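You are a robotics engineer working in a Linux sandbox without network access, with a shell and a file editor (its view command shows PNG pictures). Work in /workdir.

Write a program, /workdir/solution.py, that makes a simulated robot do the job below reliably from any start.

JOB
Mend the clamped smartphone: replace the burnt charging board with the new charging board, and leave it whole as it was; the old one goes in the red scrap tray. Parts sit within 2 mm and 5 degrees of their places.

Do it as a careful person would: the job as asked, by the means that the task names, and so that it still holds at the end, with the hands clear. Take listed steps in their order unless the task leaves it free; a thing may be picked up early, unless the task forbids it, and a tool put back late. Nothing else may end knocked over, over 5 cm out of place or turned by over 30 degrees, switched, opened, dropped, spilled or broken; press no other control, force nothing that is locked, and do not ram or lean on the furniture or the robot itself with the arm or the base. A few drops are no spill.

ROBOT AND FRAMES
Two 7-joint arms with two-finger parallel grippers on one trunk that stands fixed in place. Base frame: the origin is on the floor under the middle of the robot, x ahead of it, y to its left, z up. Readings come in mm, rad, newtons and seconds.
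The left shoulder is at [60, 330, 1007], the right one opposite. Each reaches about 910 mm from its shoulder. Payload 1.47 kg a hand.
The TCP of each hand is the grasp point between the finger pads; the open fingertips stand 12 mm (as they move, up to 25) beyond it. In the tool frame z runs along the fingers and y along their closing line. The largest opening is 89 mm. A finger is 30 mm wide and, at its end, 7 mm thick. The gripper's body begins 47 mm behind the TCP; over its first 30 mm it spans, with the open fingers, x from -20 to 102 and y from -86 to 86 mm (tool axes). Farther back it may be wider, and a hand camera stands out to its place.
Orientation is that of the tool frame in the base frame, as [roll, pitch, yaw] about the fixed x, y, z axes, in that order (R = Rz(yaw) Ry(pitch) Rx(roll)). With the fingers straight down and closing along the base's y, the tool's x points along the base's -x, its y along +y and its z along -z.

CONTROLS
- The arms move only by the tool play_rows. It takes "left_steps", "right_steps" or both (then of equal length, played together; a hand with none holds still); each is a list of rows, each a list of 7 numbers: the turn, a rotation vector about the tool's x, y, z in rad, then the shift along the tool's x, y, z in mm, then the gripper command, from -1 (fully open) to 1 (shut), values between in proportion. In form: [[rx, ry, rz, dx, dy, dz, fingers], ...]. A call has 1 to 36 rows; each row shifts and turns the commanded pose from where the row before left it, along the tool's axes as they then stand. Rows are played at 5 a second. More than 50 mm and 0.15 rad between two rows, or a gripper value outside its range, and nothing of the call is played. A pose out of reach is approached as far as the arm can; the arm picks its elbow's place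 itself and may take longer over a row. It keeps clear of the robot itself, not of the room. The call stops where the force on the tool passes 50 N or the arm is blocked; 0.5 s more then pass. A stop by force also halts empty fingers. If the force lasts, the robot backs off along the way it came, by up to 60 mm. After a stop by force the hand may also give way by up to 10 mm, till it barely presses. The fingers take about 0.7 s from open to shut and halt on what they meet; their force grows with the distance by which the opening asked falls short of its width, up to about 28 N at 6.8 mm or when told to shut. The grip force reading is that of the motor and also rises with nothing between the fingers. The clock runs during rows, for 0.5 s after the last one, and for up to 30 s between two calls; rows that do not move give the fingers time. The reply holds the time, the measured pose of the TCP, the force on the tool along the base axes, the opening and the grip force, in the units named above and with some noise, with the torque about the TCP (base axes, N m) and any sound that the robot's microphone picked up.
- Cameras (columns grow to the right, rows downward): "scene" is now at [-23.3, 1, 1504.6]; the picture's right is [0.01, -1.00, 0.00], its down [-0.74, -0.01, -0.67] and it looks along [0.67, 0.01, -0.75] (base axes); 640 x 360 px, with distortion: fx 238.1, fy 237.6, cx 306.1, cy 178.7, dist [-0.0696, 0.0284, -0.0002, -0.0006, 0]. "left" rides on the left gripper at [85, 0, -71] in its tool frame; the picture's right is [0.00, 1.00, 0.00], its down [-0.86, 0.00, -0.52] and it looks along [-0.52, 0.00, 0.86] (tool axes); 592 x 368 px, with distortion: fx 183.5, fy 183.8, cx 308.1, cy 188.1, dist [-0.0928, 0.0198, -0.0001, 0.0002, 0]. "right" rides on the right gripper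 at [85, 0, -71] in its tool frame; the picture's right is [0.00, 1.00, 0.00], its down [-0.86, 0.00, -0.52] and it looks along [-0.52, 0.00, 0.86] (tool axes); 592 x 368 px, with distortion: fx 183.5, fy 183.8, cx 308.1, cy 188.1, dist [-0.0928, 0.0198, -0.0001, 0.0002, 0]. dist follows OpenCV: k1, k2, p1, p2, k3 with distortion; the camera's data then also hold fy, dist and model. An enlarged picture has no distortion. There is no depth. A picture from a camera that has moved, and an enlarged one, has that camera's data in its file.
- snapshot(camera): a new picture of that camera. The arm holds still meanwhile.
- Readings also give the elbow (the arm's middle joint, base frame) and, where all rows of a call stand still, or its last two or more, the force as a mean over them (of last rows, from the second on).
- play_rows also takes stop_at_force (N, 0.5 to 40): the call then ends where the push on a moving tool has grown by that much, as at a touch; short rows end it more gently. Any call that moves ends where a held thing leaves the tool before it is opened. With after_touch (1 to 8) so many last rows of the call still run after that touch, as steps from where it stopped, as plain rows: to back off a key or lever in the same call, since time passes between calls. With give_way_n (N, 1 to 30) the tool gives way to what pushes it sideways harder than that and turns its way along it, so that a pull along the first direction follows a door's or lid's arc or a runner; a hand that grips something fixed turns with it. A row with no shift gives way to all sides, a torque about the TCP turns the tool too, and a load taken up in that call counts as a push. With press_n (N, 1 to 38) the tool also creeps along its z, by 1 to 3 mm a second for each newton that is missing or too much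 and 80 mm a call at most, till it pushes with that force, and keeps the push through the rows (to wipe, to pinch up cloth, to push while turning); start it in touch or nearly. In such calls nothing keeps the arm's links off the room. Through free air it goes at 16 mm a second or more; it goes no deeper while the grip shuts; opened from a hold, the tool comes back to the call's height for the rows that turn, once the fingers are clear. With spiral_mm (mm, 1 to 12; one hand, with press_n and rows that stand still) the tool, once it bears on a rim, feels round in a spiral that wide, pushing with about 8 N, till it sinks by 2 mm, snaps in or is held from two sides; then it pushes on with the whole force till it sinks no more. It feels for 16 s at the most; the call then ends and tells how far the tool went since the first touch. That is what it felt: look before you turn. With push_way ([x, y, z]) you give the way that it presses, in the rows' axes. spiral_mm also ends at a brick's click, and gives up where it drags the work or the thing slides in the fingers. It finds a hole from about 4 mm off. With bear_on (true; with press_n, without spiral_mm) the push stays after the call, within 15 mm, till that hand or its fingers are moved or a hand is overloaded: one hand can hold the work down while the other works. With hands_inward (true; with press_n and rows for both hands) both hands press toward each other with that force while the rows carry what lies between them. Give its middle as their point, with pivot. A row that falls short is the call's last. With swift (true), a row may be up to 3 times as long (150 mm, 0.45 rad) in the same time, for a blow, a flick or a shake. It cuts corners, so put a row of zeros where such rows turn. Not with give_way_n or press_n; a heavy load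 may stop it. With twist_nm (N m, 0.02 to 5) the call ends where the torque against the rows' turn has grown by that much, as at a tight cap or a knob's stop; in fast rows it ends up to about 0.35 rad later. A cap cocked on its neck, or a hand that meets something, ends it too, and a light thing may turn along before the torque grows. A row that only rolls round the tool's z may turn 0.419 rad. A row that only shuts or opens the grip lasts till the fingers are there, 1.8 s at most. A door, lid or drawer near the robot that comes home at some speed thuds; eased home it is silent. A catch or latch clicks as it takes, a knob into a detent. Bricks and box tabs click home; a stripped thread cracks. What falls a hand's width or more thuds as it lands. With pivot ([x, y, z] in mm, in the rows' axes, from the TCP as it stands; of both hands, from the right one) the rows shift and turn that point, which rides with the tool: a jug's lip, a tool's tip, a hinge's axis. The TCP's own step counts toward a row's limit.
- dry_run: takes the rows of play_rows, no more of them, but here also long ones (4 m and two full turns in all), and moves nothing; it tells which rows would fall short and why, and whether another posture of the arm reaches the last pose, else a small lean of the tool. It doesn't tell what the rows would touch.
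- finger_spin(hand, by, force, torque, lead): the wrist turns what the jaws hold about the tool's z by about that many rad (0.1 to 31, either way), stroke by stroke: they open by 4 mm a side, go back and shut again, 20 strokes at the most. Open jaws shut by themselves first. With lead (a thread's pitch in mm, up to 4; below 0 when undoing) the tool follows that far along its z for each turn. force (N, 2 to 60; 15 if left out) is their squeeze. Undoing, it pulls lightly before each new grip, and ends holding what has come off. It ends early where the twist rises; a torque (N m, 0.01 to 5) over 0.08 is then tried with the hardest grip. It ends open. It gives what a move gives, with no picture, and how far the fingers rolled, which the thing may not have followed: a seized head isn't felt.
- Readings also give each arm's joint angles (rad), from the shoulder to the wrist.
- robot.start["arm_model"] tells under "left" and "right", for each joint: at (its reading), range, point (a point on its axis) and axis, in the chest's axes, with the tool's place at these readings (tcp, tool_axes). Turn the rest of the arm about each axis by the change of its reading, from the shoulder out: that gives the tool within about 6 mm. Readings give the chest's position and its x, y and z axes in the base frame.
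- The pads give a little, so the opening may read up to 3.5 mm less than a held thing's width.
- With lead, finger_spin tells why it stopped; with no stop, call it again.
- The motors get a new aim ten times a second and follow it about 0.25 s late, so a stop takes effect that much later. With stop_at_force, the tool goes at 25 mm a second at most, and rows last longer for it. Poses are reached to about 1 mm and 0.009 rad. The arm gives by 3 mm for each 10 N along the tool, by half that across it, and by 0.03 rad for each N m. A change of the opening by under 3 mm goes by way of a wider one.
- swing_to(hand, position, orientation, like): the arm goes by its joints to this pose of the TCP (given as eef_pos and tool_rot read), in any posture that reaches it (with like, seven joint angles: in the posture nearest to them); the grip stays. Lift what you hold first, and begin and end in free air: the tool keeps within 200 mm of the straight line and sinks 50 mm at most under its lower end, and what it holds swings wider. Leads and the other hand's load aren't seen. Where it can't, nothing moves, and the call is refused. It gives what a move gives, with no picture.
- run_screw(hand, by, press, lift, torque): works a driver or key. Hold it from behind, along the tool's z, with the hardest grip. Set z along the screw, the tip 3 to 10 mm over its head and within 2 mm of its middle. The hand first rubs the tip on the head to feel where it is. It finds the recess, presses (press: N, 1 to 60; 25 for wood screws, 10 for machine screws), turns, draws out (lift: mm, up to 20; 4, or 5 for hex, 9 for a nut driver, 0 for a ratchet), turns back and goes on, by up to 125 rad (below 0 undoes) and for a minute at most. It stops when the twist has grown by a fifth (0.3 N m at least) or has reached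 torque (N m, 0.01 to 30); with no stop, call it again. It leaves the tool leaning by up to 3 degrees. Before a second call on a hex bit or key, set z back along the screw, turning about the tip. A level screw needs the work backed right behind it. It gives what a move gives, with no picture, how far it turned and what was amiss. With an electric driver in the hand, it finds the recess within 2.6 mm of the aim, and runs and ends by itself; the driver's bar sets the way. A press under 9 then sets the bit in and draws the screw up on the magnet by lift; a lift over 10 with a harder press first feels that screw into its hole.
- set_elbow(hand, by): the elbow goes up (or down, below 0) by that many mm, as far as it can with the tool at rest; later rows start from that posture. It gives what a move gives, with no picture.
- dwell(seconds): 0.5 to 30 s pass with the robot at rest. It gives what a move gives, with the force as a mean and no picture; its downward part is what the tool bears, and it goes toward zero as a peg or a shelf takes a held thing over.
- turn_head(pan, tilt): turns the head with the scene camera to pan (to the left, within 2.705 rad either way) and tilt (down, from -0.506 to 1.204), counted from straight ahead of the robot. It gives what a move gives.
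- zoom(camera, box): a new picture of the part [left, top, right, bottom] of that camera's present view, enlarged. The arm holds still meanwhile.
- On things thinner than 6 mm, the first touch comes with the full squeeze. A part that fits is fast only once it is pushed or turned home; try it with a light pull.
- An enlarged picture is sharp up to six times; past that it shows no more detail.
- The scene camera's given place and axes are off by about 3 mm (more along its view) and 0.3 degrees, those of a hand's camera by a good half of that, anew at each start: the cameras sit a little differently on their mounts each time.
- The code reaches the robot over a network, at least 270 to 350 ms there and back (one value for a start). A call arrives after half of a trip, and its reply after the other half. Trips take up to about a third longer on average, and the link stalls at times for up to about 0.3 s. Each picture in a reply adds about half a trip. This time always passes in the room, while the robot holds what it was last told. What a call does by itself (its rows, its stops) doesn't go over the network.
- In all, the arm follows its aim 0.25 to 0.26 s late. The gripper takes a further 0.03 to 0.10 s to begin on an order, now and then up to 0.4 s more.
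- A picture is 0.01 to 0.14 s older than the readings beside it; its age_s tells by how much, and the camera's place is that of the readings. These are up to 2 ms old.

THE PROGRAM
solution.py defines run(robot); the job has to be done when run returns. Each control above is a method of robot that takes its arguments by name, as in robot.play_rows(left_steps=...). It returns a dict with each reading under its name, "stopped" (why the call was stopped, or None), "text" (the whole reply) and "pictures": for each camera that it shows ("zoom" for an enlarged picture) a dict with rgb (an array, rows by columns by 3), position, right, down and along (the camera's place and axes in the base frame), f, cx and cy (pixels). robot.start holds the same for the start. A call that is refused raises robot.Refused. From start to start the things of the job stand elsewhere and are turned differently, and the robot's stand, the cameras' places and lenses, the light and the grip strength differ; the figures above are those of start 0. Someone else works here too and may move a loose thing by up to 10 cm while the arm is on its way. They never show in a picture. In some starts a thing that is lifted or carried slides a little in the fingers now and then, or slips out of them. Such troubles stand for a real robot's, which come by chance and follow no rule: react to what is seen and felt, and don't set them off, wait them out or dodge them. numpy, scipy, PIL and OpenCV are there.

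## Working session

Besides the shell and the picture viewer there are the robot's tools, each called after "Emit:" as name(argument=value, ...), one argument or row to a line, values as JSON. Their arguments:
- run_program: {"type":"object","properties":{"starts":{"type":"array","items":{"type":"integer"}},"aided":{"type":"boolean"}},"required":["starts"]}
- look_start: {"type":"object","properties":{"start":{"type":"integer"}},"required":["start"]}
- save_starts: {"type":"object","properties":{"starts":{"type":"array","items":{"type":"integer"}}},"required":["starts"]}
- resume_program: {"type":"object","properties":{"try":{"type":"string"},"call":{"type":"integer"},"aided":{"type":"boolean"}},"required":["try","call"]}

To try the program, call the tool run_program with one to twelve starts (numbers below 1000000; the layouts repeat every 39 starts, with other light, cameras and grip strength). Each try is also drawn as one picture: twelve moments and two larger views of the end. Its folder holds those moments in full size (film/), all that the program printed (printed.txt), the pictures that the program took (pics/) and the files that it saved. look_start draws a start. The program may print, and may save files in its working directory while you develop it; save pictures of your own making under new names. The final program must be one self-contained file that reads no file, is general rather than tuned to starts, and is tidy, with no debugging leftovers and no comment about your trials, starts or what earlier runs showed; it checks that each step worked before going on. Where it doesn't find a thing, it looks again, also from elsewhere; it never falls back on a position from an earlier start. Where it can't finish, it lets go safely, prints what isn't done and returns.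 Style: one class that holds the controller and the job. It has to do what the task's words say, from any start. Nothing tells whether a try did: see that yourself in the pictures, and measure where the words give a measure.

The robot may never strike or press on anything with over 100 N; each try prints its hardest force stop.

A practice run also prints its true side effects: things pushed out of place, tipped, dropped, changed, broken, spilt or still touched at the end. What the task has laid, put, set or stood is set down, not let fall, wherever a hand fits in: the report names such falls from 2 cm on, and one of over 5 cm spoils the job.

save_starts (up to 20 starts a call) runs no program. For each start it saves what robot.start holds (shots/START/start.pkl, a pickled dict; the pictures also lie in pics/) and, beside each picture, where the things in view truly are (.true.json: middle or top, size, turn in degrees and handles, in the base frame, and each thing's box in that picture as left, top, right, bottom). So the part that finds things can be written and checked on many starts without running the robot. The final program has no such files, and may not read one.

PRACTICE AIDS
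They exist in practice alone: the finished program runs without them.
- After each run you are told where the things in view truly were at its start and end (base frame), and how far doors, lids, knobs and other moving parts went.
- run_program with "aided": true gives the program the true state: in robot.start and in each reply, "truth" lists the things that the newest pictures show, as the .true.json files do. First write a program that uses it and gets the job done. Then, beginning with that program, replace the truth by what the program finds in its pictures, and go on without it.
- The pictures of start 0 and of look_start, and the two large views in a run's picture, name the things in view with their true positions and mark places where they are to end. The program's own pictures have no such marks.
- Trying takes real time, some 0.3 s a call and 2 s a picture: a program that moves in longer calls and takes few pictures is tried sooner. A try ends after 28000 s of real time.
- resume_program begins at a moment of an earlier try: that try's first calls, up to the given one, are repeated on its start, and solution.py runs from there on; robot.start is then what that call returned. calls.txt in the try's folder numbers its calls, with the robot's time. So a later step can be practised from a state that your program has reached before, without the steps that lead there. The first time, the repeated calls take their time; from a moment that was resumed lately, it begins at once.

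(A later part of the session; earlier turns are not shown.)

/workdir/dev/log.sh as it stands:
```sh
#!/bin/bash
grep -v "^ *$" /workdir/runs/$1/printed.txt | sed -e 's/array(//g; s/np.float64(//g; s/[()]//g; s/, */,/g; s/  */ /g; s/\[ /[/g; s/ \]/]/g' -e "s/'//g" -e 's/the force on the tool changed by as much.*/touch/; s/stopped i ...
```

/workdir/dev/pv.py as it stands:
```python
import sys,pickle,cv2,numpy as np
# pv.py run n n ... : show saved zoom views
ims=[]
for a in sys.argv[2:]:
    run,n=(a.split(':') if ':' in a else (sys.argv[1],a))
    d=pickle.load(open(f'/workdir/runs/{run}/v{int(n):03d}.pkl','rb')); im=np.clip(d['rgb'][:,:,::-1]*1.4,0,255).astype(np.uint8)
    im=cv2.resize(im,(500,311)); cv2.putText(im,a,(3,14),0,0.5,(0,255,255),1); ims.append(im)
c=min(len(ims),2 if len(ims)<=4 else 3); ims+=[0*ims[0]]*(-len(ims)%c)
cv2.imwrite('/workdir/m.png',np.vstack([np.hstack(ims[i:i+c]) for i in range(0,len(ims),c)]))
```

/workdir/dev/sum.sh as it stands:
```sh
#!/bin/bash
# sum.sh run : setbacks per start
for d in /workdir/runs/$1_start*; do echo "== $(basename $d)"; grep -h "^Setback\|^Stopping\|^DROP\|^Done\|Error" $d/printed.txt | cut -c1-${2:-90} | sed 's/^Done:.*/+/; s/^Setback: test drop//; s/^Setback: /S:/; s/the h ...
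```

Emit:
run_program(
  starts=[31,32,33,34,35,36,38,28],
  aided=true,
)

```text
start 31: the program ran to its end; ended at 747 s after 355 calls; force stops 0; side effects: none; picture: runs/026_start31/film.png
truly, at the start (base frame, mm): new charging board middle [688.0, -314.0, 743.0], turned -122.0 degrees; steel flex clip middle [632.0, -1.0, 764.0], turned -90.0 degrees; black ringer module middle [629.0, -29.0, 764.0], turned -90.0 degrees; burnt charging board middle [620.0, -10.0, 763.0], turned -90.0 degrees; scrap top [670.0, 260.0, 744.0], turned -90.0 degrees; board rest middle [650.0, -200.0, 744.0], turned -90.0 degrees; red scrap tray middle [670.0, 260.0, 750.0], turned -90.0 degrees
truly, at the end (base frame, mm): new charging board middle [620.0, -11.0, 763.0], turned -90.0 degrees; steel flex clip middle [632.0, -1.0, 764.0], turned -90.0 degrees; black ringer module middle [629.0, -29.0, 764.0], turned -90.0 degrees; burnt charging board middle [672.0, 254.0, 747.0], turned 101.0 degrees; scrap top [670.0, 259.0, 744.0], turned -90.0 degrees; battery drawer middle [689.0, 542.0, 1017.0], slid to -0.0 (shut 0.0, open 115.0); sim tray drawer middle [689.0, 542.0, 955.0], slid to 0.0 (shut 0.0, open 115.0); lens drawer middle [689.0, 542.0, 893.0], slid to 0.0 (shut 0.0, open 115.0); white lead middle [610.0, -546.0, 742.0]; motor drawer middle [689.0, 642.0, 955.0], slid to -0.0 (shut 0.0, open 115.0); shield drawer middle [689.0, 642.0, 893.0], slid to -0.0 (shut 0.0, open 115.0); red scrap tray middle [670.0, 259.0, 750.0], turned -90.0 degrees; board rest middle [650.0, -200.0, 744.0], turned -90.0 degrees
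truly, parts that move: battery drawer slides from 0 (shut) to 115 (open) mm: -0 at the start, -0 to -0 on the way, -0 at the end; sim tray drawer slides from 0 (shut) to 115 (open) mm: 0 at the start, 0 to 0 on the way, 0 at the end; lens drawer slides from 0 (shut) to 115 (open) mm: 0 at the start, 0 to 0 on the way, 0 at the end; motor drawer slides from 0 (shut) to 115 (open) mm: -0 at the start, -0 to -0 on the way, -0 at the end; shield drawer slides from 0 (shut) to 115 (open) mm: -0 at the start, -0 to -0 on the way, -0 at the end
353 t741.3 check_seated ([629.0, -29.0, 764.0], -90.0, 0) [0.96]
Done: refit the ringer

start 32: the program ran to its end; ended at 540 s after 259 calls; force stops 0; side effects: none; picture: runs/026_start32/film.png
truly, at the start (base frame, mm): new charging board middle [674.0, -409.0, 743.0], turned 152.0 degrees; steel flex clip middle [632.0, -101.0, 764.0], turned -90.0 degrees; black ringer module middle [629.0, -129.0, 764.0], turned -90.0 degrees; burnt charging board middle [620.0, -110.0, 763.0], turned -90.0 degrees; scrap top [670.0, 160.0, 744.0], turned -90.0 degrees; board rest middle [650.0, -300.0, 744.0], turned -90.0 degrees
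truly, at the end (base frame, mm): new charging board middle [619.0, -110.0, 763.0], turned -90.0 degrees; steel flex clip middle [632.0, -101.0, 764.0], turned -90.0 degrees; black ringer module middle [629.0, -129.0, 764.0], turned -90.0 degrees; burnt charging board middle [673.0, 170.0, 747.0], turned 89.0 degrees; scrap top [670.0, 160.0, 744.0], turned -90.0 degrees; battery drawer middle [689.0, 442.0, 1017.0], slid to -0.0 (shut 0.0, open 115.0); sim tray drawer middle [689.0, 442.0, 955.0], slid to 0.0 (shut 0.0, open 115.0); sub board drawer middle [689.0, 542.0, 1017.0], slid to 0.0 (shut 0.0, open 115.0); lens drawer middle [689.0, 442.0, 893.0], slid to 0.0 (shut 0.0, open 115.0); motor drawer middle [689.0, 542.0, 955.0], slid to -0.0 (shut 0.0, open 115.0); shield drawer middle [689.0, 542.0, 893.0], slid to -0.0 (shut 0.0, open 115.0); board rest middle [650.0, -300.0, 744.0], turned -90.0 degrees; top spares cabinet drawer middle [580.0, 600.0, 744.0], slid to 0.0 (shut 0.0, open 445.0)
truly, parts that move: battery drawer slides from 0 (shut) to 115 (open) mm: -0 at the start, -0 to -0 on the way, -0 at the end; sim tray drawer slides from 0 (shut) to 115 (open) mm: 0 at the start, 0 to 0 on the way, 0 at the end; lens drawer slides from 0 (shut) to 115 (open) mm: 0 at the start, 0 to 0 on the way, 0 at the end; sub board drawer slides from 0 (shut) to 115 (open) mm: 0 at the start, 0 to 0 on the way, 0 at the end; motor drawer slides from 0 (shut) to 115 (open) mm: -0 at the start, -0 to -0 on the way, -0 at the end; shield drawer slides from 0 (shut) to 115 (open) mm: -0 at the start, -0 to -0 on the way, -0 at the end; top spares cabinet drawer slides from 0 (shut) to 445 (open) mm: 0 at the start, 0 to 0 on the way, 0 at the end
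57 t530.7 check_seated ([629.0, -129.0, 764.0], -90.0, 0) [0.93]
Done: refit the ringer

start 33: the program ran to its end; ended at 598 s after 287 calls; force stops 0; side effects: none; picture: runs/026_start33/film.png
truly, at the start (base frame, mm): new charging board middle [560.0, -238.0, 743.0], turned -38.0 degrees; steel flex clip middle [632.0, -51.0, 764.0], turned -90.0 degrees; black ringer module middle [629.0, -79.0, 764.0], turned -90.0 degrees; burnt charging board middle [620.0, -60.0, 763.0], turned -90.0 degrees; scrap top [670.0, 210.0, 744.0], turned -90.0 degrees; board rest middle [650.0, -250.0, 744.0], turned -90.0 degrees; red scrap tray middle [670.0, 210.0, 750.0], turned -90.0 degrees; battery drawer middle [689.0, 492.0, 1017.0], slid to -0.0 (shut 0.0, open 115.0)
truly, at the end (base frame, mm): new charging board middle [620.0, -61.0, 763.0], turned -90.0 degrees; steel flex clip middle [632.0, -51.0, 764.0], turned 90.0 degrees; black ringer module middle [629.0, -79.0, 764.0], turned -90.0 degrees; burnt charging board middle [675.0, 213.0, 747.0], turned 90.0 degrees; scrap top [670.0, 210.0, 744.0], turned -90.0 degrees; battery drawer middle [689.0, 492.0, 1017.0], slid to -0.0 (shut 0.0, open 115.0); sim tray drawer middle [689.0, 492.0, 955.0], slid to 0.0 (shut 0.0, open 115.0); lens drawer middle [689.0, 492.0, 893.0], slid to 0.0 (shut 0.0, open 115.0); motor drawer middle [689.0, 592.0, 955.0], slid to -0.0 (shut 0.0, open 115.0); shield drawer middle [689.0, 592.0, 893.0], slid to -0.0 (shut 0.0, open 115.0); board rest middle [650.0, -250.0, 744.0], turned -90.0 degrees; white lead middle [610.0, -596.0, 742.0]
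truly, parts that move: battery drawer slides from 0 (shut) to 115 (open) mm: -0 at the start, -0 to -0 on the way, -0 at the end; sim tray drawer slides from 0 (shut) to 115 (open) mm: 0 at the start, 0 to 0 on the way, 0 at the end; lens drawer slides from 0 (shut) to 115 (open) mm: 0 at the start, 0 to 0 on the way, 0 at the end; motor drawer slides from 0 (shut) to 115 (open) mm: -0 at the start, -0 to -0 on the way, -0 at the end; shield drawer slides from 0 (shut) to 115 (open) mm: -0 at the start, -0 to -0 on the way, -0 at the end
#285 t587.8 check_seated ([629.0, -79.0, 764.0], -90.0, 0) [0.9]
Done: refit the ringer

start 34: the program ran to its end; ended at 789 s after 361 calls; force stops 0; side effects: none; picture: runs/026_start34/film.png
truly, at the start (base frame, mm): new charging board middle [602.0, -155.0, 743.0], turned 120.0 degrees; steel flex clip middle [682.0, -51.0, 764.0], turned -90.0 degrees; black ringer module middle [679.0, -79.0, 764.0], turned -90.0 degrees; burnt charging board middle [670.0, -60.0, 763.0], turned -90.0 degrees; scrap top [720.0, 210.0, 744.0], turned -90.0 degrees; board rest middle [700.0, -250.0, 744.0], turned -90.0 degrees; red scrap tray middle [720.0, 210.0, 750.0], turned -90.0 degrees
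truly, at the end (base frame, mm): new charging board middle [670.0, -60.0, 763.0], turned -90.0 degrees; steel flex clip middle [682.0, -51.0, 764.0], turned 90.0 degrees; black ringer module middle [679.0, -79.0, 764.0], turned -90.0 degrees; burnt charging board middle [712.0, 211.0, 747.0], turned -67.0 degrees; scrap top [720.0, 210.0, 744.0], turned -90.0 degrees; battery drawer middle [739.0, 492.0, 1017.0], slid to -0.0 (shut 0.0, open 115.0); sim tray drawer middle [739.0, 492.0, 955.0], slid to 0.0 (shut 0.0, open 115.0); lens drawer middle [739.0, 492.0, 893.0], slid to 0.0 (shut 0.0, open 115.0); sub board drawer middle [739.0, 592.0, 1017.0], slid to 0.0 (shut 0.0, open 115.0); motor drawer middle [739.0, 592.0, 955.0], slid to -0.0 (shut 0.0, open 115.0); shield drawer middle [739.0, 592.0, 893.0], slid to -0.0 (shut 0.0, open 115.0)
truly, parts that move: battery drawer slides from 0 (shut) to 115 (open) mm: -0 at the start, -0 to -0 on the way, -0 at the end; sim tray drawer slides from 0 (shut) to 115 (open) mm: 0 at the start, 0 to 0 on the way, 0 at the end; lens drawer slides from 0 (shut) to 115 (open) mm: 0 at the start, 0 to 0 on the way, 0 at the end; sub board drawer slides from 0 (shut) to 115 (open) mm: 0 at the start, 0 to 0 on the way, 0 at the end; motor drawer slides from 0 (shut) to 115 (open) mm: -0 at the start, -0 to -0 on the way, -0 at the end; shield drawer slides from 0 (shut) to 115 (open) mm: -0 at the start, -0 to -0 on the way, -0 at the end; top spares cabinet drawer slides from 0 (shut) to 445 (open) mm: 0 at the start, 0 to 0 on the way, 0 at the end; second spares cabinet drawer slides from 0 (shut) to 445 (open) mm: 0 at the start, 0 to 0 on the way, 0 at the end
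359 t783.5 check_seated ([679.0, -79.0, 764.0], -90.0, 0) [0.96]
Done: refit the ringer

start 35: the program ran to its end; ended at 486 s after 230 calls; force stops 0; side effects: none; picture: runs/026_start35/film.png
truly, at the start (base frame, mm): new charging board middle [571.0, -223.0, 743.0], turned -172.0 degrees; steel flex clip middle [632.0, -101.0, 764.0], turned -90.0 degrees; black ringer module middle [629.0, -129.0, 764.0], turned -90.0 degrees; burnt charging board middle [620.0, -110.0, 763.0], turned -90.0 degrees; scrap top [670.0, 160.0, 744.0], turned -90.0 degrees; red scrap tray middle [670.0, 160.0, 750.0], turned -90.0 degrees; board rest middle [650.0, -300.0, 744.0], turned -90.0 degrees; battery drawer middle [689.0, 442.0, 1017.0], slid to -0.0 (shut 0.0, open 115.0); sim tray drawer middle [689.0, 442.0, 955.0], slid to 0.0 (shut 0.0, open 115.0); lens drawer middle [689.0, 442.0, 893.0], slid to 0.0 (shut 0.0, open 115.0)
truly, at the end (base frame, mm): new charging board middle [620.0, -110.0, 763.0], turned -90.0 degrees; steel flex clip middle [632.0, -101.0, 764.0], turned -91.0 degrees; black ringer module middle [629.0, -129.0, 764.0], turned -90.0 degrees; burnt charging board middle [671.0, 162.0, 747.0], turned 91.0 degrees; scrap top [670.0, 160.0, 744.0], turned -90.0 degrees; battery drawer middle [689.0, 442.0, 1017.0], slid to -0.0 (shut 0.0, open 115.0); sim tray drawer middle [689.0, 442.0, 955.0], slid to 0.0 (shut 0.0, open 115.0); sub board drawer middle [689.0, 542.0, 1017.0], slid to 0.0 (shut 0.0, open 115.0); lens drawer middle [689.0, 442.0, 893.0], slid to 0.0 (shut 0.0, open 115.0); motor drawer middle [689.0, 542.0, 955.0], slid to -0.0 (shut 0.0, open 115.0); shield drawer middle [689.0, 542.0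, 893.0], slid to -0.0 (shut 0.0, open 115.0); board rest middle [650.0, -300.0, 744.0], turned -90.0 degrees; top spares cabinet drawer middle [580.0, 600.0, 744.0], slid to 0.0 (shut 0.0, open 445.0)
truly, parts that move: battery drawer slides from 0 (shut) to 115 (open) mm: -0 at the start, -0 to -0 on the way, -0 at the end; sim tray drawer slides from 0 (shut) to 115 (open) mm: 0 at the start, 0 to 0 on the way, 0 at the end; lens drawer slides from 0 (shut) to 115 (open) mm: 0 at the start, 0 to 0 on the way, 0 at the end; sub board drawer slides from 0 (shut) to 115 (open) mm: 0 at the start, 0 to 0 on the way, 0 at the end; motor drawer slides from 0 (shut) to 115 (open) mm: -0 at the start, -0 to -0 on the way, -0 at the end; shield drawer slides from 0 (shut) to 115 (open) mm: -0 at the start, -0 to -0 on the way, -0 at the end; top spares cabinet drawer slides from 0 (shut) to 445 (open) mm: 0 at the start, 0 to 0 on the way, 0 at the end
28 t476.5 check_seated ([629.0, -129.0, 764.0], -90.0, 0) [0.91]
Done: refit the ringer

start 36: the program ran to its end; ended at 1113 s after 476 calls; force stops 0; side effects: none; picture: runs/026_start36/film.png
truly, at the start (base frame, mm): new charging board middle [718.0, -249.0, 743.0], turned 45.0 degrees; steel flex clip middle [632.0, -101.0, 764.0], turned -90.0 degrees; black ringer module middle [629.0, -129.0, 764.0], turned -90.0 degrees; burnt charging board middle [620.0, -110.0, 763.0], turned -90.0 degrees; scrap top [670.0, 160.0, 744.0], turned -90.0 degrees; board rest middle [650.0, -300.0, 744.0], turned -90.0 degrees; red scrap tray middle [670.0, 160.0, 750.0], turned -90.0 degrees; white wide plug middle [713.0, -590.0, 744.0], turned -90.0 degrees; white lead middle [610.0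, -646.0, 742.0]; battery drawer middle [689.0, 442.0, 1017.0], slid to -0.0 (shut 0.0, open 115.0); sim tray drawer middle [689.0, 442.0, 955.0], slid to 0.0 (shut 0.0, open 115.0); phone leaflet middle [855.0, -106.0, 882.0], turned -92.0 degrees; lens drawer middle [689.0, 442.0, 893.0], slid to 0.0 (shut 0.0, open 115.0)
truly, at the end (base frame, mm): new charging board middle [620.0, -110.0, 763.0], turned -90.0 degrees; steel flex clip middle [632.0, -101.0, 764.0], turned -90.0 degrees; black ringer module middle [629.0, -129.0, 764.0], turned -90.0 degrees; burnt charging board middle [675.0, 169.0, 747.0], turned 90.0 degrees; scrap top [670.0, 160.0, 744.0], turned -90.0 degrees; battery drawer middle [689.0, 442.0, 1017.0], slid to -0.0 (shut 0.0, open 115.0); sim tray drawer middle [689.0, 442.0, 955.0], slid to 0.0 (shut 0.0, open 115.0); sub board drawer middle [689.0, 542.0, 1017.0], slid to 0.0 (shut 0.0, open 115.0); lens drawer middle [689.0, 442.0, 893.0], slid to 0.0 (shut 0.0, open 115.0); shield drawer middle [689.0, 542.0, 893.0], slid to -0.0 (shut 0.0, open 115.0); board rest middle [650.0, -300.0, 744.0], turned -90.0 degrees; top spares cabinet drawer middle [580.0, 600.0, 744.0], slid to 0.0 (shut 0.0, open 445.0)
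truly, parts that move: battery drawer slides from 0 (shut) to 115 (open) mm: -0 at the start, -0 to -0 on the way, -0 at the end; sim tray drawer slides from 0 (shut) to 115 (open) mm: 0 at the start, 0 to 0 on the way, 0 at the end; lens drawer slides from 0 (shut) to 115 (open) mm: 0 at the start, 0 to 0 on the way, 0 at the end; shield drawer slides from 0 (shut) to 115 (open) mm: -0 at the start, -0 to -0 on the way, -0 at the end; top spares cabinet drawer slides from 0 (shut) to 445 (open) mm: 0 at the start, 0 to 0 on the way, 0 at the end; sub board drawer slides from 0 (shut) to 115 (open) mm: 0 at the start, 0 to 0 on the way, 0 at the end
4 t1103.1 check_seated ([629.0, -129.0, 764.0], -90.0, 0) [0.93]
Done: refit the ringer

start 38: the program ran to its end; ended at 1113 s after 490 calls; force stops 0; side effects: none; picture: runs/026_start38/film.png
truly, at the start (base frame, mm): new charging board middle [737.0, -209.0, 743.0], turned -100.0 degrees; steel flex clip middle [632.0, -51.0, 764.0], turned -90.0 degrees; black ringer module middle [629.0, -79.0, 764.0], turned -90.0 degrees; burnt charging board middle [620.0, -60.0, 763.0], turned -90.0 degrees; scrap top [670.0, 210.0, 744.0], turned -90.0 degrees; red scrap tray middle [670.0, 210.0, 750.0], turned -90.0 degrees; board rest middle [650.0, -250.0, 744.0], turned -90.0 degrees; battery drawer middle [689.0, 492.0, 1017.0], slid to -0.0 (shut 0.0, open 115.0); sim tray drawer middle [689.0, 492.0, 955.0], slid to 0.0 (shut 0.0, open 115.0); lens drawer middle [689.0, 492.0, 893.0], slid to 0.0 (shut 0.0, open 115.0)
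truly, at the end (base frame, mm): new charging board middle [620.0, -59.0, 763.0], turned -90.0 degrees; steel flex clip middle [632.0, -51.0, 764.0], turned -90.0 degrees; black ringer module middle [629.0, -79.0, 764.0], turned -90.0 degrees; burnt charging board middle [674.0, 215.0, 747.0], turned 90.0 degrees; scrap top [670.0, 210.0, 744.0], turned -90.0 degrees; battery drawer middle [689.0, 492.0, 1017.0], slid to -0.0 (shut 0.0, open 115.0); sim tray drawer middle [689.0, 492.0, 955.0], slid to 0.0 (shut 0.0, open 115.0); lens drawer middle [689.0, 492.0, 893.0], slid to 0.0 (shut 0.0, open 115.0); motor drawer middle [689.0, 592.0, 955.0], slid to -0.0 (shut 0.0, open 115.0); shield drawer middle [689.0, 592.0, 893.0], slid to -0.0 (shut 0.0, open 115.0); board rest middle [650.0, -250.0, 744.0], turned -90.0 degrees; white lead middle [610.0, -596.0, 742.0]
truly, parts that move: battery drawer slides from 0 (shut) to 115 (open) mm: -0 at the start, -0 to -0 on the way, -0 at the end; sim tray drawer slides from 0 (shut) to 115 (open) mm: 0 at the start, 0 to 0 on the way, 0 at the end; lens drawer slides from 0 (shut) to 115 (open) mm: 0 at the start, 0 to 0 on the way, 0 at the end; motor drawer slides from 0 (shut) to 115 (open) mm: -0 at the start, -0 to -0 on the way, -0 at the end; shield drawer slides from 0 (shut) to 115 (open) mm: -0 at the start, -0 to -0 on the way, -0 at the end
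88 t1107.5 check_seated ([629.0, -79.0, 764.0], -90.0, 0) [0.98]
Done: refit the ringer

start 28: the program ran to its end; ended at 482 s after 249 calls; force stops 0; side effects: none; picture: runs/026_start28/film.png
truly, at the start (base frame, mm): new charging board middle [610.0, 29.0, 743.0], turned -105.0 degrees; steel flex clip middle [632.0, -101.0, 764.0], turned -90.0 degrees; black ringer module middle [629.0, -129.0, 764.0], turned -90.0 degrees; burnt charging board middle [620.0, -110.0, 763.0], turned -90.0 degrees; scrap top [670.0, 160.0, 744.0], turned -90.0 degrees; battery drawer middle [689.0, 442.0, 1017.0], slid to -0.0 (shut 0.0, open 115.0); sim tray drawer middle [689.0, 442.0, 955.0], slid to 0.0 (shut 0.0, open 115.0); red scrap tray middle [670.0, 160.0, 750.0], turned -90.0 degrees; lens drawer middle [689.0, 442.0, 893.0], slid to 0.0 (shut 0.0, open 115.0); board rest middle [650.0, -300.0, 744.0], turned -90.0 degrees; sub board drawer middle [689.0, 542.0, 1017.0], slid to 0.0 (shut 0.0, open 115.0)
truly, at the end (base frame, mm): new charging board middle [620.0, -110.0, 763.0], turned -90.0 degrees; steel flex clip middle [632.0, -101.0, 764.0], turned -90.0 degrees; black ringer module middle [629.0, -129.0, 764.0], turned -90.0 degrees; burnt charging board middle [654.0, 163.0, 747.0], turned 74.0 degrees; scrap top [670.0, 160.0, 744.0], turned -90.0 degrees; battery drawer middle [689.0, 442.0, 1017.0], slid to -0.0 (shut 0.0, open 115.0); sim tray drawer middle [689.0, 442.0, 955.0], slid to 0.0 (shut 0.0, open 115.0); sub board drawer middle [689.0, 542.0, 1017.0], slid to 0.0 (shut 0.0, open 115.0); lens drawer middle [689.0, 442.0, 893.0], slid to 0.0 (shut 0.0, open 115.0); motor drawer middle [689.0, 542.0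, 955.0], slid to -0.0 (shut 0.0, open 115.0); shield drawer middle [689.0, 542.0, 893.0], slid to -0.0 (shut 0.0, open 115.0); board rest middle [650.0, -300.0, 744.0], turned -90.0 degrees; top spares cabinet drawer middle [580.0, 600.0, 744.0], slid to 0.0 (shut 0.0, open 445.0)
truly, parts that move: battery drawer slides from 0 (shut) to 115 (open) mm: -0 at the start, -0 to -0 on the way, -0 at the end; sim tray drawer slides from 0 (shut) to 115 (open) mm: 0 at the start, 0 to 0 on the way, 0 at the end; lens drawer slides from 0 (shut) to 115 (open) mm: 0 at the start, 0 to 0 on the way, 0 at the end; sub board drawer slides from 0 (shut) to 115 (open) mm: 0 at the start, 0 to 0 on the way, 0 at the end; motor drawer slides from 0 (shut) to 115 (open) mm: -0 at the start, -0 to -0 on the way, -0 at the end; shield drawer slides from 0 (shut) to 115 (open) mm: -0 at the start, -0 to -0 on the way, -0 at the end; top spares cabinet drawer slides from 0 (shut) to 445 (open) mm: 0 at the start, 0 to 0 on the way, 0 at the end
47 t476.1 check_seated ([629.0, -129.0, 764.0], -90.0, 0) [0.98]
Done: refit the ringer
```

```bash
cd /workdir; dev/sum.sh 026; grep -h " find " runs/026_start*/printed.txt | grep -E ", 1[0-9][0-9]\)\)" | cut -c1-60
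```

```text
== 026_start28
+ + DROP burnt board lean 8 DROP burnt board lean 4 + + + S:the ringer is no longer where it was + 
== 026_start31
+ + DROP burnt board lean 2 DROP burnt board lean 12 DROP burnt board lean 11 S:the fingers met something beside the burnt board DROP burnt board lean 12 + + + + 
== 026_start32
+ + DROP burnt board lean 0 DROP burnt board lean 14 DROP burnt board lean 20 DROP burnt board lean 2 + + + + 
== 026_start33
+ DROP flex clip lean 24 + DROP burnt board lean 19 + DROP new board lean 20 + + + 
== 026_start34
+ DROP flex clip lean 18 + DROP burnt board lean 9 S:stopped in row 8 (left hand): the held thing left t S:the burnt board is no longer where it was DROP burnt board lean 12 + + S:the fingers met something beside the flex clip + + 
== 026_start35
S:stopped in row 13 (right hand): the held thing lef + + DROP burnt board lean 2 + + S:the flex clip is no longer where it was + + 
== 026_start36
DROP ringer lean 9 + + DROP burnt board lean 1 DROP burnt board lean 5 DROP burnt board lean 16 S:the burnt board is no longer where it was S:the burnt board is not properly between the fingers S:the burnt board is no longer where it was S:the burnt board is no longer where it was + + + + 
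== 026_start38
+ + S:stopped in row 5 (left hand): the held thing left t S:stopped in row 9 (left hand): the held thing left t DROP burnt board lean 8 DROP burnt board lean 13 S:the burnt board is no longer where it was S:there is no room to grip the burnt board S:the fingers met something beside the burnt board + DROP new board lean 1 + + + 
#148 t285.8 find ('burnt board', 'left', '[687.37 223.18 758
#95 t183.9 find ('flex clip', 'right', '[675.72 -63.   772.1
#252 t550.2 find ('flex clip', 'right', '[619.25 -12.23 745.
#266 t592.8 find ('flex clip', 'right', '[619.14 -12.34 745.
#84 t173.8 find ('ringer', 'right', '[ 569.16 -143.76  746.3
#255 t577.6 find ('burnt board', 'left', '[682.37  63.76 744
#263 t616.2 find ('burnt board', 'left', '[624.64  47.85 759
#275 t644.0 find ('burnt board', 'left', '[617.83  55.89 744
#308 t736.3 find ('burnt board', 'left', '[495.36   9.2  773
#314 t761.2 find ('burnt board', 'left', '[530.49 -22.01 740
#322 t784.8 find ('burnt board', 'left', '[528.49 -31.94 744
#122 t245.2 find ('burnt board', 'left', '[643.05  25.65 748
#223 t495.4 find ('burnt board', 'left', '[692.21 104.29 744
#231 t529.4 find ('burnt board', 'left', '[673.51 153.89 743
#244 t579.3 find ('burnt board', 'left', '[638.55 118.72 744
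#279 t670.5 find ('burnt board', 'left', '[536.43 -21.67 743
#293 t703.9 find ('burnt board', 'left', '[535.76 -30.87 744
```

```bash
cd /workdir; dev/log.sh 026_start36 150 | grep -v "^ #\|ease\|at_rest" | sed -n '/^#25[0-9]/,/^#345/p' | head -70
```

```text
#251 t567.4 recognise 0.47,[707.89 139.2 772.02] y87.3 l71.3,np.True_ [0.17,0.06,0.6,0.58,0.51,0.44,0.58,0.55]
#255 t577.6 recognise 0.8,[682.37 63.75 744.47] y94.0 l4.3,np.False_ [0.64,0.67,0.89,0.95,0.66,0.5,0.95,0.62]
#255 t577.6 find burnt board,left,[682.37 63.76 744.45] y94.0 l4.3,[682.13,64.01,741.46],[682.0,64.0,742.0],4.0,176 [0.67,0.89,0.95,0.66,0.5,0.95,0.62
#255 t577.6 plan_grip False,0,6.5,13,[0. ,25.52,0.5],[656.33 61.98 768.58] y-176.0 l18.6,513 
#259 pick raised [0.05] [657.9 61.9 788.8] y-175.9 l18.8,27.4
Setback: the burnt board is no longer where it was
#263 t616.2 recognise 0.71,[624.64 47.85 759.63] y-91.1 l11.5,np.True_ [0.33,0.3,0.23,0.23,0.24,0.26,0.28,0.24]
#263 t616.2 find burnt board,left,[624.64 47.85 759.63] y-91.1 l11.5,[624.79,48.7 ,762.52],[618.0,56.0,742.0],0.0,176 [0.33,0.3,0.23,0.23,0.24,0.26,0.
#263 t616.2 plan_grip True,1,0,54,[-2. ,27.75,4.5],[653.67 54.59 784.8] y88.9 l11.5,571 
#269 pick raised [0.65] [656.3 55.7 784.6] y90.3 l13.3,2.7
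Setback: the burnt board is not properly between the fingers
 let go at [6.66 157.19 0.68] y-89.8 l13.5 F [-0.8,0.2,0.4] gap 2.7 snap False
#275 t644.0 recognise 0.81,[617.77 55.76 744.79] y89.7 l4.2,np.False_ [0.89,0.74,0.96,0.89,0.6,0.66,0.96,0.77]
#275 t644.0 find burnt board,left,[617.83 55.89 744.54] y89.7 l4.2,[617.61,56.14,741.54],[618.0,56.0,742.0],0.0,176 [0.74,0.96,0.89,0.6,0.66,0.96,0.77
#275 t644.0 plan_grip False,0,6.5,13,[0. ,25.52,0.5],[591.69 56.16 768.63] y179.8 l18.7,455 
#285 t681.5 pick 22.8,off,[-0. ,0.56,0.44],[0.724,0.565,-0.234,1.991,-0.133,0.312,0.654] [0.96,1.0]
 let go at [-91.23 78.89 -15.76] y0.2 l32.8 F [0.7,0.1,1.6] gap 22.8 snap False
#304 t730.4 lower [529.77 13.93 740.21] y-179.9 l0.0,[100.] 
#308 t736.3 recognise 0.78,[495.36 9.2 773.18] y-179.5 l86.1,np.True_ [0.47,0.44,0.34,0.4,0.48,0.35,0.93,0.89]
#308 t736.3 find burnt board,left,[495.36 9.2 773.18] y-179.5 l86.1,[498.37,9.23,773.11],[529.0,-32.0,742.0],-93.0,176 [0.47,0.44,0.34,0.4,0.48,0.35,0
#308 t736.3 plan_grip False,1,-0.4,27,[4.3 ,27.75,3.5],[505.29 -20.66 797.69] y-179.5 l6.2,493 
#311 pick raised [0.06] [505.1 -22.1 819.2] y-179.6 l6.0,12.8
Setback: the burnt board is no longer where it was
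#314 t761.2 recognise 0.74,[529.68 -23.12 741.87] y-3.8 l3.3,np.True_ [0.66,0.76,0.54,0.58,0.58,0.55,0.68,0.61]
#314 t761.2 find burnt board,left,[530.49 -22.01 740.22] y-5.0 l0.0,[530.22,-21.98,743.22],[529.0,-32.0,742.0],-93.0,176 [0.76,0.54,0.58,0.58,0.55,0.6
#314 t761.2 plan_grip True,1,0,54,[-2. ,27.75,4.5],[530.91 5.81 767.56] y175.0 l0.0,496 
#318 pick raised [0.21] [530.8 6.7 788.9] y175.1 l0.1,13.0
Setback: the burnt board is no longer where it was
#322 t784.8 recognise 0.82,[528.53 -31.88 744.46] y-3.4 l4.0,np.False_ [0.72,0.89,0.97,0.64,0.97,0.97,0.63,0.97]
#322 t784.8 find burnt board,left,[528.49 -31.94 744.62] y-3.4 l4.0,[528.75,-31.75,741.63],[529.0,-32.0,742.0],-93.0,176 [0.89,0.97,0.64,0.97,0.97,0.6
#322 t784.8 plan_grip False,0,6.0,10,[0. ,27.12,0.5],[530.47 -1.36 768.71] y86.6 l30.4,449 
#332 t818.9 pick 22.8,off,[-0. ,-0.95,0.35],[-0.148,0.67,0.691,2.018,0.237,0.41,-1.45] [0.97,1.0]
 let go at [-89.76 98.24 -20.12] y-0.2 l47.3 F [-0.6,-0.9,0.1] gap 22.8 snap False
#349 t861.5 lower [529.75 29.93 740.21] y-179.9 l0.0,[88.] 
#353 t867.2 recognise 0.96,[531.18 34.37 738.8] y-178.2 l0.4,np.True_ [0.95,0.53,0.96]
#353 t867.2 find burnt board,left,[530.8 33.61 740.21] y-178.1 l0.0,[531.07,33.62,743.21],[531.0,33.0,743.0],92.0,0 [0.95,0.53,0.96,0.97]
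#353 t867.2 plan_grip True,1,0,54,[-2. ,27.75,4.5],[533.73 5.94 767.55] y-178.1 l0.0,498 
#365 t891.7 pick 7.6,off,[0.15,0. ,-0.29],[0.506,0.585,0.11,1.824,-0.113,0.719,0.712] [0.91,0.77]
 let go at [55.68 278.91 -15.84] y179.9 l0.1 F [-0.1,0.5,0.3] gap 7.6 snap False
#373 t906.4 lower [674.55 168.74 744.] y-180.0 l0.0,[],dtype=float64 
#377 t914.1 check_scrapped [671.16 162.55 740.21] y0.1 l0.0,[674.79 167.94 744.97] y180.0 l0.8,[675.0,169.0,747.0],90.0,0 [0.87,0.66,0.89,0.55,0.65]
Done: put the burnt board in the scrap tray
#383 t927.5 recognise 0.9,[718.41 -249. 740.3] y135.3 l0.9,np.True_ [0.48,0.9,0.58]
#383 t927.5 find new board,right,[718.46 -249.05 740.21] y135.3 l0.0,[718.66,-249.25,743.21],[718.0,-249.0,743.0],45.0,0 [0.48,0.9,0.58,0.91]
#383 t927.5 plan_grip True,1,0,54,[-2. ,27.75,4.5],[700.38 -270.2 767.55] y135.3 l0.0,567 
#397 t957.5 pick 8.2,off,[0.32,0. ,-0.15],[0.475,0.901,-0.543,1.393,0.508,0.99,0.588] [0.91,0.9]
#401 t968.5 look_in_hand moved,[0.04,-0.12,0.],[-0.04,-0.17,0.35],[618.23,-110.33,777.47],[618.0,-110.0,777.0],-90.0,0 [0.99]
 let go at [0.37 -0.69 -0.35] y-0.0 l0.1 F [0.6,0.8,0.4] gap 8.2 snap False
#412 t987.1 check_seated [620.0,-110.0,763.0],-90.0,0 [1.0]
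Done: fit the new board
#415 t993.8 recognise 0.99,[541.5 -219.79 737.05] y0.4 l1.7,np.True_ [0.99,0.99,0.27,0.99,0.27]
#415 t993.8 find flex clip,right,[540.81 -218.89 739.21] y-0.1 l0.0,[552.83,-209.91,742.56],[553.0,-210.0,742.0],-90.0,0 [0.99,0.99,0.27,0.99,0.27,1.0
#415 t993.8 plan_grip True,1,0,35,[16.98,9. ,4.37],[562.23 -209.93 767.04] y179.9 l4.3,423 
#427 t1018.4 pick 13.7,off,[-0.57,-0. ,-0.14],[0.538,0.431,-0.298,2.126,0.206,0.536,0.096] [0.97,0.96]
#430 t1022.5 look_in_hand moved,[-0.29,0.03,-0.],[0.01,-0.21,0.32],[631.59,-98.13,776.16],[632.0,-98.0,776.0],-90.0,0 [0.92]
 let go at [-0.12 -0.03 0.35] y0.1 l0.0 F [0.3,-2.0,-0.2] gap 13.7 snap True
#447 t1050.4 check_seated [632.0,-101.0,764.0],-90.0,0 [0.95]
Done: refit the flex clip
#450 t1057.4 recognise 0.96,[535.03 -169.09 738.38] y88.2 l0.6,np.True_ [0.96,0.96,0.82,0.81,0.81]
#450 t1057.4 find ringer,right,[534.76 -168.7 739.21] y88.0 l0.0,[554.56,-160.38,742.86],[555.0,-161.0,742.0],-2.0,0 [0.96,0.96,0.82,0.81,0.81,0.96]
#450 t1057.4 plan_grip True,0,0,84,[9. ,-20.85,4.58],[556.56 -160.44 766.06] y178.0 l0.0,449 
#462 t1082.0 pick 32.0,off,[-0. ,0.22,-0.34],[0.56,0.482,-0.243,2.011,0.175,0.67,0.243] [0.96,0.98]
#465 t1087.9 look_in_hand moved,[0.08,-0.21,-0.],[-0.14,-0.04,0.8],[629.47,-129.06,777.86],[629.0,-129.0,777.0],-89.0,0 [0.94]
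 let go at [0.14 -0.41 0.26] y-0.1 l0.1 F [3.8,0.5,-0.9] gap 32.0 snap True
#474 t1103.1 check_seated [629.0,-129.0,764.0],-90.0,0 [0.93]
Done: refit the ringer
```

```bash
cd /workdir; python dev/pv.py 026_start36 251 255 259 263 308 314; dev/log.sh 026_start38 150 | grep -v "^ #\|ease\|at_rest" | sed -n '/^#21[0-9]/,/^#30/p' | head -40;  dev/log.sh 026_start28 150 | grep -B5 -A3 "no longer"; dev/log.sh 026_start35 150 | grep -B5 -A5 "no longer"
```

```text
#219 t483.9 recognise 0.47,[702.44 174.62 787.97] y90.1 l71.9,np.True_ [0.51,0.41,0.46,0.5,0.47,0.55,0.55,0.26]
#223 t495.4 recognise 0.82,[692.12 104.11 744.75] y73.9 l4.3,np.False_ [0.77,0.97,0.74,0.89,0.97,0.66,0.89,0.74]
#223 t495.4 find burnt board,left,[692.21 104.29 744.44] y73.9 l4.3,[692.06,104.6 ,741.44],[692.0,104.0,742.0],-16.0,176 [0.97,0.74,0.89,0.97,0.66,0.8
#223 t495.4 plan_grip False,0,6.5,13,[0. ,25.52,0.5],[667.16 111.59 768.59] y164.0 l18.6,495 
#227 pick raised [0.05] [667.6 110.9 788.6] y163.9 l18.6,27.6
Setback: the burnt board is no longer where it was
#231 t529.4 recognise 0.72,[673.51 153.89 743.02] y91.8 l48.1,np.True_ [0.36,0.52,0.1,0.41,0.33,0.49,0.68,0.06]
#231 t529.4 find burnt board,left,[673.51 153.89 743.02] y91.8 l48.1,[673.5 ,155.94,745.23],[639.0,119.0,742.0],-20.0,176 [0.36,0.52,0.1,0.41,0.33,0.4
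#231 t529.4 plan_grip None 
#236 t559.6 draw_clear [673.5 155.94 745.23] 
#236 pick raised [] [653. 146.2 797.2] y-178.0 l0.1,0.0
Setback: there is no room to grip the burnt board
#240 t567.4 recognise 0.67,[638.68 118.69 743.62] y70.3 l4.7,np.True_ [0.48,0.4,0.62,0.66,0.43,0.47,0.46,0.47]
#244 t579.3 recognise 0.82,[638.5 118.61 744.6] y70.4 l4.4,np.False_ [0.97,0.89,0.75,0.74,0.97,0.71,0.89,0.66]
#244 t579.3 find burnt board,left,[638.55 118.72 744.41] y70.4 l4.4,[638.42,119.04,741.42],[639.0,119.0,742.0],-20.0,176 [0.89,0.75,0.74,0.97,0.71,0.8
#244 t579.3 plan_grip False,0,6.5,13,[0. ,25.52,0.5],[614.03 127.56 768.59] y160.4 l18.6,440 
#256 t620.9 pick 23.0,off,[-0. ,0.09,0.3],[0.358,0.52,-0.003,2.075,0.021,0.204,-0.014] [0.95,1.0]
 let go at [-82.84 31.48 -15.57] y-0.2 l33.2 F [0.1,0.5,1.2] gap 23.3 snap False
#275 t664.6 lower [537.92 15.96 740.19] y-179.9 l0.0,[100.] 
#279 t670.5 recognise 0.75,[536.43 -21.67 743.26] y0.5 l3.3,np.True_ [0.42,0.43,0.34,0.44,0.36,0.25,0.23,0.37]
#279 t670.5 find burnt board,left,[536.43 -21.67 743.26] y0.5 l3.3,[536.07,-21.83,746.25],[536.0,-30.0,742.0],-89.0,176 [0.43,0.34,0.44,0.36,0.25,0.23
#279 t670.5 plan_grip True,1,0,54,[-2. ,27.75,4.5],[533.37 4.66 771.88] y-179.5 l3.3,500 
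#283 t685.0 plan_grip True,1,0,54,[-2. ,27.75,4.5],[530.07 5.25 767.54] y-177.0 l0.0,495 
#289 pick raised [0.6,0.62,0.61,0.58] [529.5 4.5 771.7] y-176.7 l0.1,12.8
Setback: the fingers met something beside the burnt board
#293 t703.9 recognise 0.8,[535.73 -30.91 744.74] y0.9 l3.9,np.False_ [0.89,0.59,0.59,0.89,0.95,0.95,0.81,0.64]
#293 t703.9 find burnt board,left,[535.76 -30.87 744.66] y0.9 l3.9,[536. ,-30.66,741.66],[536.0,-31.0,742.0],-89.0,176 [0.59,0.59,0.89,0.95,0.95,0.81,
#293 t703.9 plan_grip False,0,6.0,10,[0. ,27.12,0.5],[535.47 -0.18 768.7] y90.9 l30.5,445 
#301 t739.7 pick 22.9,off,[-0. ,-0.8,0.8],[-0.188,0.686,0.728,2.042,0.182,0.346,-1.351] [0.95,1.0]
#209 t411.0 recognise 1.0,[544.71 -141.87 740.] y0.3 l0.6,np.True_ [1.0,0.81,0.73,1.0,0.71]
#209 t411.0 at_rest [544.71 -141.87 740.] y0.3 l0.6,1.0,->,[544.98 -142.4 739.03] y0.2 l0.0 [1.0]
#209 t411.0 find ringer,right,[544.98 -142.4 739.03] y0.2 l0.0,[554.05,-161.87,742.68],[554.0,-162.0,742.0],-90.0,0 [1.0,0.81,0.73,1.0,0.71,1.0]
#209 t411.0 plan_grip True,0,0,84,[9. ,-20.85,4.58],[554.05 -163.87 765.88] y-89.8 l0.0,445 
#213 pick raised [0.0] [554.9 -163.4 785.3] y-90.2 l0.1,36.9
Setback: the ringer is no longer where it was
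#217 t423.2 recognise 0.02,[566.59 -154.8 789.21] y71.7 l75.2,np.True_ [0.0,0.17,0.0,0.0,0.0,0.07,0.0,0.0]
#221 t432.6 recognise 0.99,[533.73 -56.75 740.23] y-1.8 l0.5,np.True_ [0.99,0.81,0.73,0.99,0.72]
#221 t432.6 at_rest [533.73 -56.75 740.23] y-1.8 l0.5,0.99,->,[534.05 -57.36 739.03] y-1.9 l0.0 [0.99]
#173 t364.7 recognise 1.0,[549.45 -123.7 737.42] y0.4 l1.2,np.True_ [1.0,1.0,0.27,1.0,0.27]
#173 t364.7 at_rest [549.45 -123.7 737.42] y0.4 l1.2,1.0,->,[548.86 -122.85 739.25] y-0.1 l0.0 [1.0]
#173 t364.7 find flex clip,right,[548.86 -122.85 739.25] y-0.1 l0.0,[560.87,-113.86,742.6],[561.0,-114.0,742.0],-90.0,0 [1.0,1.0,0.27,1.0,0.27,1.0]
#173 t364.7 plan_grip True,1,0,35,[16.98,9. ,4.37],[570.27 -113.87 767.07] y179.9 l4.3,461 
#177 pick raised [0.0] [570.4 -114.4 785.8] y179.7 l4.3,18.8
Setback: the flex clip is no longer where it was
#181 t382.3 recognise 0.46,[587.92 -83.32 769.47] y-177.8 l64.4,np.False_ [0.61,0.3,0.0,0.0,0.03,0.61,0.0,0.01]
#185 t391.5 recognise 1.0,[538.33 -30.33 737.53] y177.3 l1.1,np.True_ [1.0,1.0,0.26,1.0,0.26]
#185 t391.5 at_rest [513.52 -47.19 736.95] y-2.7 l1.1,1.0,->,[512.8 -46.04 739.25] y-3.1 l0.0 [0.99]
#185 t391.5 find flex clip,right,[512.8 -46.04 739.25] y-3.1 l0.0,[525.27,-37.7 ,742.6],[526.0,-38.0,742.0],-93.0,0 [0.31,0.39,1.0,1.0,0.26,1.0,0.26,0
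#185 t391.5 plan_grip True,1,0,35,[16.98,9. ,4.37],[534.66 -38.2 767.07] y176.9 l4.3,466 
```

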